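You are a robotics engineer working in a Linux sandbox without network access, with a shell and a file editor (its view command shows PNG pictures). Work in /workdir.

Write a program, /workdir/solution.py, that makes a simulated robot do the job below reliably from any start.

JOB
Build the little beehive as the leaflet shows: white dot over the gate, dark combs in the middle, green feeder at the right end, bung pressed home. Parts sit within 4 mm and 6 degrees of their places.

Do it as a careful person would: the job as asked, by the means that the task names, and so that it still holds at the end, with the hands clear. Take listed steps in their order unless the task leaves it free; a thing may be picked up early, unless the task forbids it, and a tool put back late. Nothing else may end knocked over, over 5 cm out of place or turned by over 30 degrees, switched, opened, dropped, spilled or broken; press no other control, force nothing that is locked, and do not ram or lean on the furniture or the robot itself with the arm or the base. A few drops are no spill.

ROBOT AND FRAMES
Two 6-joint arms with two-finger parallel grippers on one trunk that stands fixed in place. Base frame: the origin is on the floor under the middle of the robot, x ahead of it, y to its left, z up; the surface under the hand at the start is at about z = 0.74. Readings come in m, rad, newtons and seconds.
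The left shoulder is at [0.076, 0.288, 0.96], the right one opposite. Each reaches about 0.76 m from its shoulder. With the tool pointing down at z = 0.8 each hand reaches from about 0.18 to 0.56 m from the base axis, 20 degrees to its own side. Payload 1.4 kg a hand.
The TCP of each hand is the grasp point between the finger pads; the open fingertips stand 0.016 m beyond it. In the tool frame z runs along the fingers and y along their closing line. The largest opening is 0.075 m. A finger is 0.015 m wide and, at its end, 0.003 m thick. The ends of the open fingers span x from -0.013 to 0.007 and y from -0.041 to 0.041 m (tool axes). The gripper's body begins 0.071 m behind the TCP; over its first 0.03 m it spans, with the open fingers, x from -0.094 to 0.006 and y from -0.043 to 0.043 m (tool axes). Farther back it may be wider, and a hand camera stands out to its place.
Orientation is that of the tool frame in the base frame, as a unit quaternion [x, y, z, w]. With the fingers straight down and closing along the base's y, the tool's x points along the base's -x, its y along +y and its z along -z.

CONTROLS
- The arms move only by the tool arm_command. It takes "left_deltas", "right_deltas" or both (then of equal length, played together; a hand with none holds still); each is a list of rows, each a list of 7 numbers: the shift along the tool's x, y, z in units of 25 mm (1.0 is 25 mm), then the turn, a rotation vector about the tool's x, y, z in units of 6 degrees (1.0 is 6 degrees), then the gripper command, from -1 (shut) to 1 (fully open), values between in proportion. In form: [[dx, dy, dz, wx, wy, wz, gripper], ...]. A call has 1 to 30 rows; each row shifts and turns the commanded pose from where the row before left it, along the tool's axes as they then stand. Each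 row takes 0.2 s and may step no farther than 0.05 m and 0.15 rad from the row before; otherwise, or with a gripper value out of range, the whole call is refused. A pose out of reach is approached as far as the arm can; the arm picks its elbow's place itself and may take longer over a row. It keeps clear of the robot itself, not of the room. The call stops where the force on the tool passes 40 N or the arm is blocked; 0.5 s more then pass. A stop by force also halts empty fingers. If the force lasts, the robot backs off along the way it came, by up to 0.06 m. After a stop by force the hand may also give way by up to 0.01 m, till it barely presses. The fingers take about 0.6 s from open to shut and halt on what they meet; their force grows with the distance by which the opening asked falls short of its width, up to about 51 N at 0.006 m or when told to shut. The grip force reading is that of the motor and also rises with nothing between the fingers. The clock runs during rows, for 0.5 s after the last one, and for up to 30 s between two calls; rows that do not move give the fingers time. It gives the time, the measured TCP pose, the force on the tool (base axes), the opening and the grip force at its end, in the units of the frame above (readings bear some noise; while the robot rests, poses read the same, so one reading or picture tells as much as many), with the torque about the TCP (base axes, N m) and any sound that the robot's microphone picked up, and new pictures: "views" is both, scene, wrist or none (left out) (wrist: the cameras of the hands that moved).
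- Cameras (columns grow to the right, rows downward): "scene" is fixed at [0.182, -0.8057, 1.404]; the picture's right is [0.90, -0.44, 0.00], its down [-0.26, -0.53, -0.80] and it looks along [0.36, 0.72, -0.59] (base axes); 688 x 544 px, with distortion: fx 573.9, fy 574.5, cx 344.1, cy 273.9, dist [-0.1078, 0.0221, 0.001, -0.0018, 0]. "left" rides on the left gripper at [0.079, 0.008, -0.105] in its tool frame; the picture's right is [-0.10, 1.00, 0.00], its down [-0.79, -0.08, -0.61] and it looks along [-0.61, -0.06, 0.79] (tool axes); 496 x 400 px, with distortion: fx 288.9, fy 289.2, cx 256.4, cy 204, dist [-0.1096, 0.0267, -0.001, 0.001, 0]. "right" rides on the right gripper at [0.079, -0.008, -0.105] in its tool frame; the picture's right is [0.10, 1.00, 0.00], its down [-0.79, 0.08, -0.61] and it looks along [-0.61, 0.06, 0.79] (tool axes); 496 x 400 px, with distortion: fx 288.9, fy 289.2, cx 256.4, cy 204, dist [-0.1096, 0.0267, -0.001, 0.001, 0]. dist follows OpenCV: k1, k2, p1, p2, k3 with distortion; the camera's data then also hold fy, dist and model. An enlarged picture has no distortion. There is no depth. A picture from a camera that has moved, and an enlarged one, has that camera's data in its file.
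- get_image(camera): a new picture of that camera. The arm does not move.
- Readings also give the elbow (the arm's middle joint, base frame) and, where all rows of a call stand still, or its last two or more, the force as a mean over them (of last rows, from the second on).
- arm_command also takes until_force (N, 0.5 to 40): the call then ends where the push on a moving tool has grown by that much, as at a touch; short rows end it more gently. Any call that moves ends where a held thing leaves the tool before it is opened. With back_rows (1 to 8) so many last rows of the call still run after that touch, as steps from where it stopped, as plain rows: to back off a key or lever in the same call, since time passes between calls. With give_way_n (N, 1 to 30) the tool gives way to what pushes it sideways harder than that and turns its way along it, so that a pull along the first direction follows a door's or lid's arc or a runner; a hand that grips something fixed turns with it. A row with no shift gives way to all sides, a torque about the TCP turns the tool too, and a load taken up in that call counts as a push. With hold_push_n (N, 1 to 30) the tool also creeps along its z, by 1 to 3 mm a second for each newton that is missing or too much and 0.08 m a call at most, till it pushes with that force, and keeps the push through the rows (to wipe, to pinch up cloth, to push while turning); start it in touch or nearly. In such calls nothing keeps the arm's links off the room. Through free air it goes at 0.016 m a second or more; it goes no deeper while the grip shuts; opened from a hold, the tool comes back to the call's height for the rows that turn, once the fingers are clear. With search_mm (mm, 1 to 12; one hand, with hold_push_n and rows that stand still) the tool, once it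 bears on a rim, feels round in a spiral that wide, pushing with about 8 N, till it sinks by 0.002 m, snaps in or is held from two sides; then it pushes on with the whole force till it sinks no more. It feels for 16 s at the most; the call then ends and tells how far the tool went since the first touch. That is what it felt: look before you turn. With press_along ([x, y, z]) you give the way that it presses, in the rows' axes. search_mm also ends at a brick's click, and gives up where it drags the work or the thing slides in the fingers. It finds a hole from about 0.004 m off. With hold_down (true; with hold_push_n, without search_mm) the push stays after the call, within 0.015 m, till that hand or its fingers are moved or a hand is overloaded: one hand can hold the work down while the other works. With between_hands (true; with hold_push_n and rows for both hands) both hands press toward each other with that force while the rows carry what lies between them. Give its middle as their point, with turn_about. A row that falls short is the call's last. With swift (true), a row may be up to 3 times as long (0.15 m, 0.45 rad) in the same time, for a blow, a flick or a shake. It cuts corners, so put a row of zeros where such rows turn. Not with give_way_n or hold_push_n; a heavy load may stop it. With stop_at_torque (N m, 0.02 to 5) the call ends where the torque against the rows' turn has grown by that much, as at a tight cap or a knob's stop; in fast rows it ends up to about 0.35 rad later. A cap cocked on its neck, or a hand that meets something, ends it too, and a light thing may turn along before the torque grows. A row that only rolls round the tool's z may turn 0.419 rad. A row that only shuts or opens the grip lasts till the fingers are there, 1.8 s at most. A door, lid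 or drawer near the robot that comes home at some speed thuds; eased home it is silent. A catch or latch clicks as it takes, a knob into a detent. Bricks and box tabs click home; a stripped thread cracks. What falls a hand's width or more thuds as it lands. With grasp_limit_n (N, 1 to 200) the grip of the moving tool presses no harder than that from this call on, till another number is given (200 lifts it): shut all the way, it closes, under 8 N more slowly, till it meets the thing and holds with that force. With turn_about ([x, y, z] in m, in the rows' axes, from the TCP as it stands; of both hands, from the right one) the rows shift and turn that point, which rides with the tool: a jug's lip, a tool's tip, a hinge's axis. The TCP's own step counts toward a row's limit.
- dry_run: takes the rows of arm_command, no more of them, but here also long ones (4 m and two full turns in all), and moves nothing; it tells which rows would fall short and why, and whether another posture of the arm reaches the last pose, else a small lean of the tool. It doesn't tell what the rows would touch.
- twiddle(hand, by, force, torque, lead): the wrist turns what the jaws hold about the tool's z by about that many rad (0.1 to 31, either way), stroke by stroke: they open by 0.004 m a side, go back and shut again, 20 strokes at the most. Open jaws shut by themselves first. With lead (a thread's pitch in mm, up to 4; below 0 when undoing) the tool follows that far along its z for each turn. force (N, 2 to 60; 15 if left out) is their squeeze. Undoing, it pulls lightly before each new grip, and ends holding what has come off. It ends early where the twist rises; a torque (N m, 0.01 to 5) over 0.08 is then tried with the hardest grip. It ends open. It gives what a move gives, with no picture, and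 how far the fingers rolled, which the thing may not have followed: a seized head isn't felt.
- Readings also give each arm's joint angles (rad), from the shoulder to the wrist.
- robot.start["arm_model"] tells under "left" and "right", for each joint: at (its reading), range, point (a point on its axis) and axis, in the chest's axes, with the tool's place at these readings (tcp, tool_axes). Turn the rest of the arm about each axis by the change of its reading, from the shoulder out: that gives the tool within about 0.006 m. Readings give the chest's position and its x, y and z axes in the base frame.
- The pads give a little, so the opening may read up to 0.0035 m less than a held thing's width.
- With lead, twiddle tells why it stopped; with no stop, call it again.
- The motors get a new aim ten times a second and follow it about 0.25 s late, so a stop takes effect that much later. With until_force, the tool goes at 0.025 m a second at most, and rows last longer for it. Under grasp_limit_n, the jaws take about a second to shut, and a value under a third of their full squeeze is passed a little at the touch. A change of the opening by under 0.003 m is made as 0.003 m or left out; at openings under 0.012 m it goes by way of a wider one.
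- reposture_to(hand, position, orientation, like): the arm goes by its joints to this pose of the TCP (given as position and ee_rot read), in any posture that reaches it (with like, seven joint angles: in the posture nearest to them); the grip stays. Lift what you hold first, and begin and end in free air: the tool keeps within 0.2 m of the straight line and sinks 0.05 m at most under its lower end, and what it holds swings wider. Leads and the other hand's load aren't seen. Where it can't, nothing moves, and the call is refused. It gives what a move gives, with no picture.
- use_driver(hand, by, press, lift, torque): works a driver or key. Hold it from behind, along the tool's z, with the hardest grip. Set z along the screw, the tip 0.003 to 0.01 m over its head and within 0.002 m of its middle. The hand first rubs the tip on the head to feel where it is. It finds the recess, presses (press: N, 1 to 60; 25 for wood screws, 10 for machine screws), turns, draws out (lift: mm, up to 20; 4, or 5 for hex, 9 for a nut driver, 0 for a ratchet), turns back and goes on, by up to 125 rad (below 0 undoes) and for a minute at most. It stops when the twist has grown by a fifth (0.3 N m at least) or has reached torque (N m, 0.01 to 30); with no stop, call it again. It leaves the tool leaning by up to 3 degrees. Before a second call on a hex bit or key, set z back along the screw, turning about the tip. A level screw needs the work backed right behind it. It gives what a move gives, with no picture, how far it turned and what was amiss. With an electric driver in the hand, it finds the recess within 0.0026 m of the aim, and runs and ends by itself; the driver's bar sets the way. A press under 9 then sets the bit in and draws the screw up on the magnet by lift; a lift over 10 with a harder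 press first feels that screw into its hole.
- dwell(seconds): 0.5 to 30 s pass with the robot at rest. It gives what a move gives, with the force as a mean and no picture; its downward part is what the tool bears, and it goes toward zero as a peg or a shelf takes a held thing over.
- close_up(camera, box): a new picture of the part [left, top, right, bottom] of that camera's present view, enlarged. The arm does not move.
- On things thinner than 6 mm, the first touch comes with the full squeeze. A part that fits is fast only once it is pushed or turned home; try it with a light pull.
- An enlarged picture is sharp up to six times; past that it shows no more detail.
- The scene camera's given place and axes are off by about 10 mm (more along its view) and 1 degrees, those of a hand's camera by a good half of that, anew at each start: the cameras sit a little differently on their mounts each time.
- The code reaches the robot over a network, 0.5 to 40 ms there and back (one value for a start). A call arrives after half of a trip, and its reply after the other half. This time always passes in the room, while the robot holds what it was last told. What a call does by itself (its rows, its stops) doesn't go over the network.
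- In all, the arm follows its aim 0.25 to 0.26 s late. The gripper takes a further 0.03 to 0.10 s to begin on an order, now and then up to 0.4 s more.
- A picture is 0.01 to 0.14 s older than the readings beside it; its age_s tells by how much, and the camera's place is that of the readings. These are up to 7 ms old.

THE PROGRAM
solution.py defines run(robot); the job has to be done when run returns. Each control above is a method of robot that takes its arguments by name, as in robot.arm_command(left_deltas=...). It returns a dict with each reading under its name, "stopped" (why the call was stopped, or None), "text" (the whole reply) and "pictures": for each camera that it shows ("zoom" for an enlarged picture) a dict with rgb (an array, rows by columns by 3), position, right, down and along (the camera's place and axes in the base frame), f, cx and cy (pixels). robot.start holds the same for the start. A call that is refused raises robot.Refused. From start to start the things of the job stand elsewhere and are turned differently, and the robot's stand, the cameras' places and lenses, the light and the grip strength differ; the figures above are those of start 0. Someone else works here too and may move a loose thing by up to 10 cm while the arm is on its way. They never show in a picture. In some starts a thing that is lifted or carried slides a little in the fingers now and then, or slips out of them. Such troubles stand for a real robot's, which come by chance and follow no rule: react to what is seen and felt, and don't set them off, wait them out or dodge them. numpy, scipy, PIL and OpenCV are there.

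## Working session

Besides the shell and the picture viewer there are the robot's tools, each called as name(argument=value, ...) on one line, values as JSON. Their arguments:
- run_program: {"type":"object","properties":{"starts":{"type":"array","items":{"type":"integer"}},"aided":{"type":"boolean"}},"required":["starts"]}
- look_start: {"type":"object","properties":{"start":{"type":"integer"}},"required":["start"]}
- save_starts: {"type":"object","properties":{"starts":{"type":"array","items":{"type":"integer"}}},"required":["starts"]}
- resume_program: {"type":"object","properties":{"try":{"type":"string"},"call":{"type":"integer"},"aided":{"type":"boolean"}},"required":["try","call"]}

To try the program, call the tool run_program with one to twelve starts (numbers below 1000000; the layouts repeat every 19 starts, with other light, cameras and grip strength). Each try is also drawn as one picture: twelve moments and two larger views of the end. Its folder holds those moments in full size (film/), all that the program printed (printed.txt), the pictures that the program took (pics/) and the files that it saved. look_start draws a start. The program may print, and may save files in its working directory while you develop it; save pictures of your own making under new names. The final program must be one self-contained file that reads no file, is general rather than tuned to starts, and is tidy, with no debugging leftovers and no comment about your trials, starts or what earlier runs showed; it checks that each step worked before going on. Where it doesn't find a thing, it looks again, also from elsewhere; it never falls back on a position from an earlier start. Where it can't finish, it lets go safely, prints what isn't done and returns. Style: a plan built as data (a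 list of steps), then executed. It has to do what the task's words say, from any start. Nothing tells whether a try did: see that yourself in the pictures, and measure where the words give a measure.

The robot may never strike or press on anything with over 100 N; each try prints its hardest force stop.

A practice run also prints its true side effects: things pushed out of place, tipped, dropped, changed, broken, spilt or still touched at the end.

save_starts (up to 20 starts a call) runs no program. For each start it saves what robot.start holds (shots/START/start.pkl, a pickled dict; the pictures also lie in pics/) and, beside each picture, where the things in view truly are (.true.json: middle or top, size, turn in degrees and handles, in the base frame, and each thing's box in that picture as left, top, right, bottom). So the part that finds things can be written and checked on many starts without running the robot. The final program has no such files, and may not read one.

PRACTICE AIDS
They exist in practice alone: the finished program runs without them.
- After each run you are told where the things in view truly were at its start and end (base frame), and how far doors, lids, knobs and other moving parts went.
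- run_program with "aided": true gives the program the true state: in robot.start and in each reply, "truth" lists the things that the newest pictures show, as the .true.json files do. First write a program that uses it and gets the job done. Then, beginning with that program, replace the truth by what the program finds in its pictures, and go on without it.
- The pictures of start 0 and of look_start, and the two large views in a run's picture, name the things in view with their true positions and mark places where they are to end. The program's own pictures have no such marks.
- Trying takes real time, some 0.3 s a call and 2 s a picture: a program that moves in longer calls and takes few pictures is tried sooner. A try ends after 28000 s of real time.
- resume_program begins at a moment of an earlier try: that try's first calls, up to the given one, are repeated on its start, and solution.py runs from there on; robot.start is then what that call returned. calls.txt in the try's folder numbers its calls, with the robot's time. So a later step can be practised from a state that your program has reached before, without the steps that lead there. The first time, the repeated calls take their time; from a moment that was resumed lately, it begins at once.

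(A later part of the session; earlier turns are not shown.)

```bash
cd /workdir; ls; ls dev; wc -l dev/*.py; cat dev/s1_kin.py
```

```text
dev
lay.py
pics
runs
shots
solution.py
start0
__pycache__
dv.py
fitkin.py
meas.py
models0.py
modfit.py
s1_kin.py
s2_shape.py
s3_see.py
sheet.py
t1.py
t2.py
t3.py
t4.py
t5.py
t6.py
t7.py
t8.py
xlib.py
   37 dev/dv.py
   27 dev/fitkin.py
   15 dev/meas.py
   61 dev/models0.py
   61 dev/modfit.py
  149 dev/s1_kin.py
  152 dev/s2_shape.py
  285 dev/s3_see.py
   14 dev/sheet.py
   10 dev/t1.py
   17 dev/t2.py
    7 dev/t3.py
   13 dev/t4.py
   53 dev/t5.py
   14 dev/t6.py
   26 dev/t7.py
   16 dev/t8.py
   60 dev/xlib.py
 1017 total
import math

import cv2
import numpy as np
from scipy.spatial.transform import Rotation

# ---------------------------------------------------------------- geometry

UP = np.array([0.0, 0.0, 1.0])


def rot(v):
    return cv2.Rodrigues(np.asarray(v, float).reshape(3, 1))[0]


def rotvec(R):
    return Rotation.from_matrix(R).as_rotvec()


def rx(a):
    return rot([a, 0, 0])


def ry(a):
    return rot([0, a, 0])


def rz(a):
    return rot([0, 0, a])


def pose(p=(0, 0, 0), R=None):
    T = np.eye(4)
    T[:3, 3] = p
    if R is not None:
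        T[:3, :3] = R
    return T


def flat(x, y, z, yaw):
    return pose((x, y, z), rz(yaw))


def inv(T):
    R = T[:3, :3].T
    return pose(-R @ T[:3, 3], R)


def apply(T, P):
    return np.asarray(P, float) @ T[:3, :3].T + T[:3, 3]


def shifted(T, d):
    return pose(T[:3, 3] + np.asarray(d, float), T[:3, :3])


def yaw_of(T):
    return math.atan2(T[1, 0] - T[0, 1], T[0, 0] + T[1, 1])


def tilt_of(T):
    return math.acos(min(1.0, max(-1.0, T[2, 2])))


def wrap(a, period=2 * math.pi):
    return (a + period / 2) % period - period / 2


def unit(v):
    v = np.asarray(v, float)
    return v / (np.linalg.norm(v, axis=-1, keepdims=True) + 1e-12)


def gap(A, B):
    """Distance and angle between two poses."""
    return np.linalg.norm(A[:3, 3] - B[:3, 3]), np.linalg.norm(rotvec(A[:3, :3].T @ B[:3, :3]))


def blend(A, B, t):
    R = A[:3, :3] @ rot(t * rotvec(A[:3, :3].T @ B[:3, :3]))
    return pose(A[:3, 3] + t * (B[:3, 3] - A[:3, 3]), R)


# ---------------------------------------------------------------- arm kinematics

SIDE = {"left": 1.0, "right": -1.0}
OTHER = {"left": "right", "right": "left"}
UPPER, FORE, BEND, WRIST, HIP = 0.264, 0.2523, 0.24, 0.0744, 0.02
TCP = np.array([0.044, 0.0, 0.1658])
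LOW = np.array([-2.5, -1.53, 0.24, -1.535, -1.535, -2.059])
HIGH = np.array([2.5, 2.05, 3.05, 1.535, 1.535, 2.059])


def shoulder(hand):
    return np.array([0.06, 0.3 * SIDE[hand], 0.96])


def joints_of(hand, angles):
    """The six moving joints, with the same signs for both arms."""
    s, q = -SIDE[hand], angles
    return np.array([s * q[0], q[1], q[3], q[4], s * (q[5] - math.pi / 2), s * q[6]])


def chain(hand, q):
    """Tool pose, and a point on each joint's axis with the axis itself."""
    Z = rz(q[0])
    pitch = (q[1], q[1] + q[2] - BEND, q[1] + q[2] + q[3])
    points = [shoulder(hand), shoulder(hand) + HIP * Z[:, 0]]
    for length, a in zip((UPPER, FORE, WRIST), pitch):
        points.append(points[-1] + length * (math.sin(a) * Z[:, 0] + math.cos(a) * UP))
    A = Z @ ry(pitch[2])
    R = A @ rx(q[4]) @ rz(q[5])
    axes = np.array([UP, Z[:, 1], Z[:, 1], Z[:, 1], A[:, 0], R[:, 2]])
    return pose(points[-1] + R @ TCP, R), np.array(points + [points[-1]]), axes


def fk(hand, q):
    return chain(hand, q)[0]


def jacobian(hand, q):
    T, points, axes = chain(hand, q)
    return np.vstack([np.cross(axes, T[:3, 3] - points).T, axes.T])


def ik(hand, T):
    """Joint angles for tool poses (..., 4, 4), and their least margin to a limit in rad."""
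    R = T[..., :3, :3]
    w = T[..., :3, 3] - R @ TCP - shoulder(hand)
    q0 = np.arctan2(w[..., 1], w[..., 0])
    c, s = np.cos(q0)[..., None], np.sin(q0)[..., None]
    out, across, up = c * R[..., 0, :] + s * R[..., 1, :], c * R[..., 1, :] - s * R[..., 0, :], R[..., 2, :]
    pitch = np.arctan2(out[..., 2], up[..., 2]) % (2 * math.pi)
    q4 = -np.arcsin(np.clip(across[..., 2], -1, 1))
    q5 = np.arctan2(across[..., 0], across[..., 1])
    r = np.hypot(w[..., 0], w[..., 1]) - HIP - WRIST * np.sin(pitch)
    z = w[..., 2] - WRIST * np.cos(pitch)
    cosine = (r * r + z * z - UPPER ** 2 - FORE ** 2) / (2 * UPPER * FORE)
    bend = np.arccos(np.clip(cosine, -1, 1))
    q1 = np.arctan2(r, z) - np.arctan2(FORE * np.sin(bend), UPPER + FORE * np.cos(bend))
    q = np.stack([q0, q1, bend + BEND, pitch - q1 - bend - BEND, q4, q5], -1)
    margin = np.minimum(q - LOW, HIGH - q)
    margin[..., 2] = 0.6 * margin[..., 2] - 2 * np.maximum(cosine - 1, 0)
    return q, margin.min(-1)


def tool_axes(heading, lean=0.0, side=0.0):
    """Fingers down and leaning towards the heading; the camera trails behind."""
    return rz(heading) @ ry(math.pi - lean) @ rx(side)
```

```bash
cd /workdir; cat dev/s2_shape.py
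```

```text
from s1_kin import *  #dev
from scipy.spatial import ConvexHull

# ---------------------------------------------------------------- solid models (mm)

ANY, TABLE, PINE, BLUE, YELLOW, RED, GREEN, DARK, TEAK, WHITE, BLACK, WAX, CORK = range(13)


def block(x, y, z, stuff):
    return np.array([[i, j, k] for i in x for j in y for k in z], float), stuff


def prism(axis, span, outline, stuff):
    """A convex outline in the other two axes, drawn out along the given one."""
    return np.array([np.insert(np.array(p, float), axis, s) for s in span for p in outline]), stuff


def circle(radius, n=24):
    a = 2 * math.pi * np.arange(n + 1) / n
    return radius * np.c_[np.cos(a), np.sin(a)]


def mirrored(solids, axis):
    flip = np.where(np.arange(3) == axis, -1.0, 1.0)
    return solids + [(v * flip, stuff) for v, stuff in solids]


class Shape:
    """A union of convex solids: can be hit by rays, and knows points along its edges."""

    def __init__(self, solids, spacing=0.0015):
        self.verts = np.vstack([v for v, _ in solids]) / 1000
        planes, owner, edges, first = [], [], [], 0
        for index, (v, _) in enumerate(solids):
            v = v / 1000
            faces = ConvexHull(v).equations
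            faces = faces[np.unique(np.round(faces, 5) + 0.0, axis=0, return_index=True)[1]]
            on = np.abs(v @ faces[:, :3].T + faces[:, 3]) < 1e-7
            for i, j in zip(*np.nonzero(np.triu(on.astype(int) @ on.T.astype(int), 1) >= 2)):
                a, b = np.nonzero(on[i] & on[j])[0][:2]
                edges.append((first + i, first + j, len(owner) + a, len(owner) + b))
            planes.append(faces)
            owner += [index] * len(faces)
            first += len(v)
        self.planes, self.owner = np.vstack(planes), np.array(owner)
        self.starts = np.nonzero(np.diff(self.owner, prepend=-1))[0]
        self.stuff = np.array([stuff for _, stuff in solids])
        self.lo, self.hi = self.verts.min(0), self.verts.max(0)
        self.centre, self.radius = (self.lo + self.hi) / 2, np.linalg.norm(self.hi - self.lo) / 2
        self.corners = block(*zip(self.lo, self.hi), ANY)[0]
        self.edges = np.array(edges)
        start = self.verts[self.edges[:, 0]]
        along = self.verts[self.edges[:, 1]] - start
        count = np.maximum(1, (np.linalg.norm(along, axis=1) / spacing).astype(int))
        edge = np.repeat(np.arange(len(edges)), count)
        part = np.concatenate([(np.arange(n) + 0.5) / n for n in count])
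        points = start[edge] + part[:, None] * along[edge]
        normals = self.planes[self.edges[edge, 2:], :3]
        keep = self.depth(points + 5e-5 * normals.sum(1)) > 0
        self.edge, self.part, self.points = edge[keep], part[keep], points[keep]
        self.normals, self.tangent = normals[keep], unit(along)[self.edge]
        self.to_end = (np.minimum(part, 1 - part) * np.linalg.norm(along, axis=1)[edge])[keep]
        self.spacing = spacing

    def depth(self, P):
        """Roughly the distance of points from the shape; negative inside."""
        d = P @ self.planes[:, :3].T + self.planes[:, 3]
        return np.maximum.reduceat(d, self.starts, axis=1).min(1)

    def hit(self, origin, rays):
        """Distance along each ray and the index of the face that it meets first."""
        a = (self.planes[:, :3] @ origin + self.planes[:, 3]).astype(np.float32)
        b = (rays @ self.planes[:, :3].T).astype(np.float32)
        t = -a / np.where(np.abs(b) < 1e-9, 1e-9, b)
        entering = np.where(b <= -1e-9, t, -9.0)
        enter = np.maximum.reduceat(entering, self.starts, axis=1)
        leave = np.minimum.reduceat(np.where(b > -1e-9, t, 9.0), self.starts, axis=1)
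        enter[(enter > leave) | (enter < 0)] = np.inf
        solid = enter.argmin(1)
        face = np.where(self.owner == solid[:, None], entering, -99.0).argmax(1)
        return enter[np.arange(len(rays)), solid], face


def floor_shape():
    side = prism(1, (-33, 67), [(119.4, 16), (130.2, 16), (130.2, 28), (122.4, 28), (119.4, 23)], PINE)
    back = prism(0, (-90, 90), [(91.3, 16), (102, 16), (102, 28), (94.3, 28), (91.3, 23)], PINE)
    post = [block((36.2, 43.6), (-78.5, -57.5), (16, 36), PINE)]
    for s in (-1, 1):
        cheek = [(4.7, 16), (10.5, 16), (10.5, 36), (6.2, 36), (4.7, 34)]
        post.append(prism(0, (24.2, 36.2), [(-68 + s * y, z) for y, z in cheek], PINE))
    return Shape([block((-131, 131), (-103, 103), (0, 16), PINE), back] + mirrored([side] + post, 0))


def box_shape():
    walls = [block((-104, 104), (67, 73), (0, 110), BLUE), block((-104, 104), (-73, -67), (10, 110), BLUE)]
    walls += mirrored([block((104, 118), (-73, 73), (0, 110), BLUE), block((24.5, 104), (-73, -67), (0, 10), BLUE)], 0)
    teeth = [prism(1, (59, 67), [(x - 7.4, 97), (x + 7.4, 97), (x + 7.4, 107), (x + 4.5, 110), (x - 4.5, 110),
                                 (x - 7.4, 107)], PINE) for x in range(-68, 69, 34)]
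    teeth += mirrored([prism(1, (59, 67), [(94.6, 97), (104, 97), (104, 110), (97.5, 110), (94.6, 107)], PINE)], 0)
    ledges = [block((-104, 104), (59, 67), (0, 97), PINE), block((-104, 104), (-67, -59), (10, 97), PINE)]
    dot = prism(1, (-73.3, -72), circle(20.3)[:-1] + [0, 65.4], WHITE)
    return Shape(walls + ledges + mirrored(teeth, 1) + [dot])


def frame_shape(wood, filling, half):
    bars = [block((-9, 9), (-66, 66), (85, 97), wood), block((-7, 7), (-48, 48), (0, 7), wood)]
    return Shape(bars + mirrored([block((-7, 7), (48, 55), (0, 85), wood)], 1)
                 + [block((-half, half), (-48, 48), (7, 85), filling)])


def crown_shape():
    outer, inner = circle(26.2), circle(18)
    collar = [prism(2, (8, 24), [outer[k], outer[k + 1], inner[k + 1], inner[k]], PINE) for k in range(24)]
    return Shape([block((-118, 118), (-73, 73), (0, 8), PINE), prism(2, (7, 8.1), inner[:-1], ANY)] + collar)


def roof_shape():
    return Shape([block((-130.5, 130.5), (-85.5, 85.5), (0, 65), YELLOW), block((-49, 49), (-10, 10), (65, 90), DARK)])


def bung_shape():
    return Shape([prism(2, (0, 14), circle(16)[:-1], CORK), prism(2, (14, 30), circle(19)[:-1], DARK)], 0.001)


def gate_shape():
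    return Shape([block((-35, 35), (-4, 4), (10, 38), RED)] + mirrored([block((12, 35), (-4, 4), (0, 10), RED)], 0), 0.001)


def holder_shape():
    return Shape([block((-40, 40), (-22, 22), (0, 6), TEAK)] + mirrored([block((-40, 40), (5.5, 22), (6, 16), TEAK)], 1))


def rack_shape():
    rail = [block((-125, 125), (58.5, 70), (70, 94), TEAK)]
    rail += [block((max(x - 10, -125), min(x + 10, 125)), (58.5, 70), (94, 98), TEAK) for x in range(-123, 124, 41)]
    return Shape(mirrored([block((125, 133), (-70, 70), (0, 96), TEAK)], 0) + mirrored(rail, 1))


def finger_shape(sign):
    cuts = [(16, -5.2, 6.9, 0, 2.8), (-12.3, -25.9, 8.3, 0, 6.6), (-49.7, -64.5, 8.9, 3.7, 21.6), (-66, -80, 9, 4.5, 23)]
    rings = [block((x0, x1), (sign * y0, sign * y1), (z,), BLACK)[0] for z, x0, x1, y0, y1 in cuts]
    return Shape([(np.vstack(rings[k:k + 2]), BLACK) for k in range(3)], 0.001)


def palm_shape():
    """The gripper's body and wrist motor, and the camera on its stalk."""
    return Shape([block((-94, 8), (-62, 62), (-100, -63), BLACK), block((-80, -10), (-34, 34), (-200, -100), BLACK),
                  block((-10, 70), (-14, 14), (-135, -112), BLACK), block((80, 105), (-22, 22), (-135, -106), BLACK)], 0.02)


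def link_shape(length, half):
    return Shape([block((-half, half), (-half, half), (-half, 1000 * length + half), ANY)], 0.02)
```

```bash
cd /workdir; cat dev/s3_see.py
```

```text
from s2_shape import *  #dev

# ---------------------------------------------------------------- pictures


class Body:
    """Something with a pose (a part, a piece of the robot, a camera), riding on its parent if it has one."""

    def __init__(self, name, shape=None, local=None, parent=None):
        self.name, self.shape, self.local, self.parent = name, shape, local, parent

    @property
    def T(self):
        return self.local if self.parent is None else self.parent.T @ self.local

    @T.setter
    def T(self, T):
        self.local = T if self.parent is None else inv(self.parent.T) @ T

    def attach(self, parent):
        T = self.T
        self.parent = parent
        self.T = T

    def line(self):
        return [self] + ([] if self.parent is None else self.parent.line())


class View:
    """One picture, and the camera that took it."""

    def __init__(self, picture, camera):
        self.camera = camera
        self.rgb = np.ascontiguousarray(picture["rgb"][..., :3])
        self.size = np.array(self.rgb.shape[1::-1])
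        self.f = np.array([picture["f"], picture.get("fy", picture["f"])])
        self.c = np.array([picture["cx"], picture["cy"]])
        self.dist = np.array(picture.get("dist", np.zeros(5)), float)
        self.soft = cv2.GaussianBlur(self.rgb.astype(np.float32), (0, 0), 0.7)

    def project(self, P):
        """Pixels and depths of points in the room."""
        Q = apply(inv(self.camera.T), P)
        z = np.maximum(Q[..., 2], 1e-3)
        x, y = np.clip(Q[..., 0] / z, -9, 9), np.clip(Q[..., 1] / z, -9, 9)
        k1, k2, p1, p2 = self.dist[:4]
        r = x * x + y * y
        k = 1 + k1 * r + k2 * r * r
        u = x * k + 2 * p1 * x * y + p2 * (r + 2 * x * x)
        v = y * k + 2 * p2 * x * y + p1 * (r + 2 * y * y)
        return np.stack([u, v], -1) * self.f + self.c, Q[..., 2]

    def rays(self, uv):
        xy = (np.asarray(uv, float) - self.c) / self.f
        xy = cv2.undistortPoints(xy.reshape(-1, 1, 2), np.eye(3), self.dist).reshape(-1, 2)
        return unit(np.c_[xy, np.ones(len(xy))]) @ self.camera.T[:3, :3].T

    def inside(self, uv, border=2):
        return ((uv >= border) & (uv <= self.size - 1 - border)).all(-1)


# Per material: bounds of log(red/green), log(blue/green) and the brightest channel; usual brightness.
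PALETTE = {
    ANY: (-9, 9, -9, 9, 0, 255, 130), TABLE: (0.02, 0.28, -0.32, -0.06, 25, 225, 130),
    PINE: (0.0, 0.34, -0.58, -0.16, 45, 255, 200), BLUE: (-0.65, -0.22, 0.10, 0.5, 20, 255, 170),
    YELLOW: (0.0, 0.32, -1.2, -0.45, 40, 255, 180), RED: (0.7, 1.8, -0.35, 0.15, 40, 255, 100),
    GREEN: (-0.85, -0.2, -0.7, -0.15, 5, 230, 125), DARK: (0.2, 0.62, -0.55, -0.08, 5, 135, 60),
    TEAK: (0.28, 0.62, -0.52, -0.26, 30, 220, 115), WHITE: (-0.08, 0.08, -0.08, 0.08, 110, 255, 250),
    BLACK: (-0.16, 0.08, -0.1, 0.18, 0, 115, 50), WAX: (0.03, 0.45, -1.05, -0.42, 15, 255, 140),
    CORK: (0.1, 0.45, -0.7, -0.25, 30, 230, 130)}
BOUNDS = np.array([PALETTE[k][:6] for k in range(len(PALETTE))], np.float32)
ALBEDO = np.array([PALETTE[k][6] for k in range(len(PALETTE))], np.float32)


def tones(colour):
    c = np.log(colour + 12)
    return c[..., 0] - c[..., 1], c[..., 2] - c[..., 1], colour.max(-1)


def suits(tone, stuff):
    """How well colours suit a material, from 0 to 1."""
    bounds, off = BOUNDS[stuff], 0.0
    for k, slack in enumerate((0.07, 0.07, 25.0)):
        off = off + (np.maximum(np.maximum(bounds[..., 2 * k] - tone[k], tone[k] - bounds[..., 2 * k + 1]), 0) / slack) ** 2
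    return np.exp(-off)


def sample(image, uv):
    """Bilinear lookup at pixels of shape (n, m, 2)."""
    uv = uv.astype(np.float32)
    return cv2.remap(image, uv[..., 0], uv[..., 1], cv2.INTER_LINEAR, borderMode=cv2.BORDER_REPLICATE)


def cast(origin, rays, bodies, own=None):
    """Distance, material, normal and body of what each ray meets first; ties go to `own`."""
    n = len(rays)
    best, stuff, normal, who = np.full(n, np.inf), np.full(n, ANY), np.tile(UP, (n, 1)), np.full(n, -1)
    for index, body in enumerate(bodies):
        shape, R = body.shape, body.T[:3, :3]
        o, d = (origin - body.T[:3, 3]) @ R, rays @ R
        with np.errstate(divide="ignore", invalid="ignore"):
            a, b = (shape.lo - 1e-4 - o) / d, (shape.hi + 1e-4 - o) / d
        near = np.nonzero(np.maximum(np.minimum(a, b).max(1), 0) < np.maximum(a, b).min(1))[0]
        if len(near):
            t, face = shape.hit(o, d[near])
            t = t + (0.0 if own is None or body is own else 0.003)
            first = t < best[near]
            near, face = near[first], face[first]
            best[near], stuff[near], who[near] = t[first], shape.stuff[shape.owner[face]], index
            normal[near] = shape.planes[face, :3] @ R.T
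    return best, stuff, normal, who


class Edges:
    """Points on the edges of a body that a view should show, with what lies on either side."""

    def __init__(self, view, body, bodies, pitch=6.0, most=450):
        self.view, self.body = view, body
        shape, R, eye = body.shape, body.T[:3, :3], view.camera.T[:3, 3]
        P = apply(body.T, shape.points)
        facing = np.einsum("nij,nj->ni", shape.normals, (eye - P) @ R) > 0
        smooth = (shape.normals[:, 0] * shape.normals[:, 1]).sum(1) > 0.9
        uv, z = view.project(P)
        i = np.nonzero(facing.any(1) & ~(smooth & facing.all(1)) & (z > 0.02) & view.inside(uv, 4))[0]
        step = view.project(P[i] + 1e-4 * shape.tangent[i] @ R.T)[0] - uv[i]
        pixels = np.linalg.norm(step, axis=1) * 1e4
        density = np.minimum(pixels * shape.spacing / pitch, 1.0) * (shape.to_end[i] * pixels > 1.5)
        density *= min(1.0, 2.0 * most / max(density.sum(), 1))
        chosen = np.diff(np.floor(np.cumsum(density) + 0.5), prepend=0) > 0
        i, tangent = i[chosen], unit(step[chosen])
        normal = np.c_[tangent[:, 1], -tangent[:, 0]]
        ray = P[i] - eye
        reach = np.linalg.norm(ray, axis=1)
        aside = 4e-5 * unit(np.cross(shape.tangent[i] @ R.T, ray))
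        aside *= np.sign(((view.project(P[i] + aside)[0] - uv[i]) * normal).sum(1))[:, None]
        t, stuff, face, who = (a.reshape(2, len(i), *a.shape[1:]) for a in
                               cast(eye, unit(np.vstack([ray - aside, ray + aside])), bodies, body))
        on = np.abs(t - reach) < 0.0008
        real = (stuff[0] != stuff[1]) | ((face[0] * face[1]).sum(1) < 0.9) | ~on.all(0)
        seen = on.any(0) & (t.min(0) > reach - 0.0008) & real
        self.index, self.normal, self.uv = i[seen], normal[seen], uv[i[seen]]
        self.points = shape.points[self.index]
        self.stuff, self.face, self.crease = stuff[:, seen], face[:, seen], on.all(0)[seen]
        self.length = (shape.spacing / density[chosen])[seen]
        self.count = len(self.index)

    def match(self, span, keep=4):
        """Finds the likeliest picture edges along each point's normal."""
        view = self.view
        s = np.arange(-span - 3, span + 4)
        line = self.uv[:, None] + s[None, :, None] * self.normal[:, None]
        along = 1.5 * np.c_[-self.normal[:, 1], self.normal[:, 0]][:, None]
        colour = (sample(view.soft, line - along) + sample(view.soft, line) + sample(view.soft, line + along)) / 3
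        slope = np.linalg.norm(colour[:, 2:] - colour[:, :-2], axis=2)
        before, middle, after = slope[:, 1:-3], slope[:, 2:-2], slope[:, 3:-1]
        behind, ahead = (colour[:, :-6] + colour[:, 1:-5]) / 2, (colour[:, 6:] + colour[:, 5:-1]) / 2
        contrast = middle / (np.linalg.norm(colour[:, 3:-3], axis=2) + 40)
        score = contrast ** 2 / (contrast ** 2 + 0.05 ** 2)
        score *= (middle >= before) & (middle > after) & view.inside(line[:, 3:-3], 1)
        score *= self.likeness(behind, ahead)
        place = s[3:-3] + 0.5 * (before - after) / np.minimum(before - 2 * middle + after, -1e-6)
        order = np.argsort(-score, axis=1)[:, :keep]
        self.score = np.take_along_axis(score, order, 1)
        self.place = np.where(self.score > 0, np.take_along_axis(place, order, 1), 0.0)

    def likeness(self, behind, ahead):
        """How well the colours on the two sides suit what should lie there."""
        sides = (tones(behind), tones(ahead))
        own = [suits(sides[k], self.stuff[k][:, None]) for k in (0, 1)]
        result = np.ones(behind.shape[:2])
        for k in (0, 1):
            other = self.stuff[1 - k]
            same = suits(sides[k], other[:, None]) * (~np.isin(other, (ANY, PINE, TABLE)))[:, None]
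            result *= np.where((self.stuff[k] == ANY)[:, None], 1 - 0.8 * same, 0.12 + 0.88 * own[k])
        light = np.log(ALBEDO[self.stuff] * (0.7 + 0.3 * np.clip(self.face[..., 2], 0, 1)))
        expected = np.where((self.stuff == ANY).any(0), 0.0, light[1] - light[0])[:, None]
        wrong = (np.abs(expected) > 0.22) & (expected * (ahead.sum(2) - behind.sum(2)) < 0)
        return result * np.where(wrong, 0.15, 1.0)

    def offsets(self):
        """How far each point has moved along its normal since it was matched."""
        uv = self.view.project(apply(self.body.T, self.points))[0]
        return ((uv - self.uv) * self.normal).sum(1)

    def pull(self, sigma):
        """Miss of each point in pixels and its weight, blending the candidates within sigma."""
        miss = self.place - self.offsets()[:, None]
        w = self.score * np.exp(-0.5 * (miss / sigma) ** 2)
        total = w.sum(1)
        return (w * miss).sum(1) / (total + 1e-9), total / (total + 0.15)

    def gradient(self):
        """Pixels along the normal per metre that each point moves in the room, and the points."""
        P = apply(self.body.T, self.points)
        uv = self.view.project(P[:, None] + 1e-5 * np.vstack([np.zeros(3), np.eye(3)]))[0]
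        return ((uv[:, 1:] - uv[:, :1]) * self.normal[:, None]).sum(2) * 1e5, P


def spread(mm, deg):
    """Covariance of a pose in its own axes, from standard deviations."""
    return np.diag(np.r_[np.broadcast_to(mm, 3) / 1000, np.radians(np.broadcast_to(deg, 3))] ** 2)


def twist(A, B):
    D = inv(A) @ B
    return np.r_[D[:3, 3], rotvec(D[:3, :3])]


class Fit:
    """Moves free bodies till the edges of the shown ones lie on the edges in the pictures."""

    def __init__(self, views, shown, bodies, free):
        self.views, self.shown, self.bodies = views, shown, bodies
        self.free = list(free)
        self.prior = [body.local.copy() for body in free]
        self.stiff = [np.linalg.inv(free[body]) for body in free]
        self.edges, self.H = [], None

    def collect(self, span, pitch=6.0):
        self.edges = []
        for view in self.views:
            pixels = span(view) if callable(span) else span
            for body in self.shown:
                edges = Edges(view, body, self.bodies, pitch)
                if edges.count >= 3:
                    edges.match(int(pixels))
                    edges.span = pixels
                    self.edges.append(edges)

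    def slopes(self, edges):
        """Pixels along each normal per unit of each free body's motion, and pixels per metre."""
        g, P = edges.gradient()
        J = np.zeros((edges.count, 6 * len(self.free)))
        riding, looking = edges.body.line(), edges.view.camera.line()
        for k, body in enumerate(self.free):
            sign = (body in riding) - (body in looking)
            if sign:
                T = body.T
                J[:, 6 * k:6 * k + 6] = sign * np.c_[g @ T[:3, :3], np.cross(P - T[:3, 3], g) @ T[:3, :3]]
        return J, np.linalg.norm(g, axis=1)

    def step(self, share):
        """One Gauss-Newton step; candidates count within that share of the searched span."""
        n = 6 * len(self.free)
        H, b = np.zeros((n, n)), np.zeros(n)
        for k, body in enumerate(self.free):
            part = slice(6 * k, 6 * k + 6)
            H[part, part] = self.stiff[k]
            b[part] = -self.stiff[k] @ twist(self.prior[k], body.local)
        for edges in self.edges:
            sigma = max(1.0, share * edges.span)
            if getattr(edges, "fit", None) is not self:
                edges.fit, (edges.J, edges.scale) = self, self.slopes(edges)
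            miss, w = edges.pull(sigma)
            w = w * np.minimum(1.0, edges.length / 0.008) / (0.5 * sigma ** 2 + (0.0003 * edges.scale) ** 2)
            H += edges.J.T @ (edges.J * w[:, None])
            b += edges.J.T @ (w * miss)
        d = np.linalg.solve(H, b)
        for k, body in enumerate(self.free):
            body.local = body.local @ pose(d[6 * k:6 * k + 3], rot(d[6 * k + 3:6 * k + 6]))
        self.H = H

    def refine(self, span):
        """Closes in from a doubt of about span pixels (a number, or a function of the view)."""
        of = span if callable(span) else lambda view: span
        for factor, least in ((1.0, 6), (0.4, 5), (0.0, 4)):
            self.collect(lambda view: max(least, factor * of(view)))
            for share in (0.4, 0.3, 0.22, 0.15, 0.1) if factor else (0.3, 0.2, 0.2, 0.2):
                self.step(share)
        return self

    def covariance(self, body):
        k = 6 * self.free.index(body)
        return np.linalg.inv(self.H)[k:k + 6, k:k + 6]

    def quality(self, body=None, view=None):
        """The share of the expected outline that was found, and how many points were expected."""
        found = total = 0.0
        for edges in self.edges:
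            if body in (None, edges.body) and view in (None, edges.view):
                near = np.abs(edges.place - edges.offsets()[:, None]) < 1.2 + 0.0005 * edges.scale[:, None]
                clear = edges.stuff[0] != edges.stuff[1]
                found += np.minimum(1.0, 2 * (edges.score * near).max(1))[clear].sum()
                total += clear.sum()
        return found / max(total, 1.0), int(total)
```

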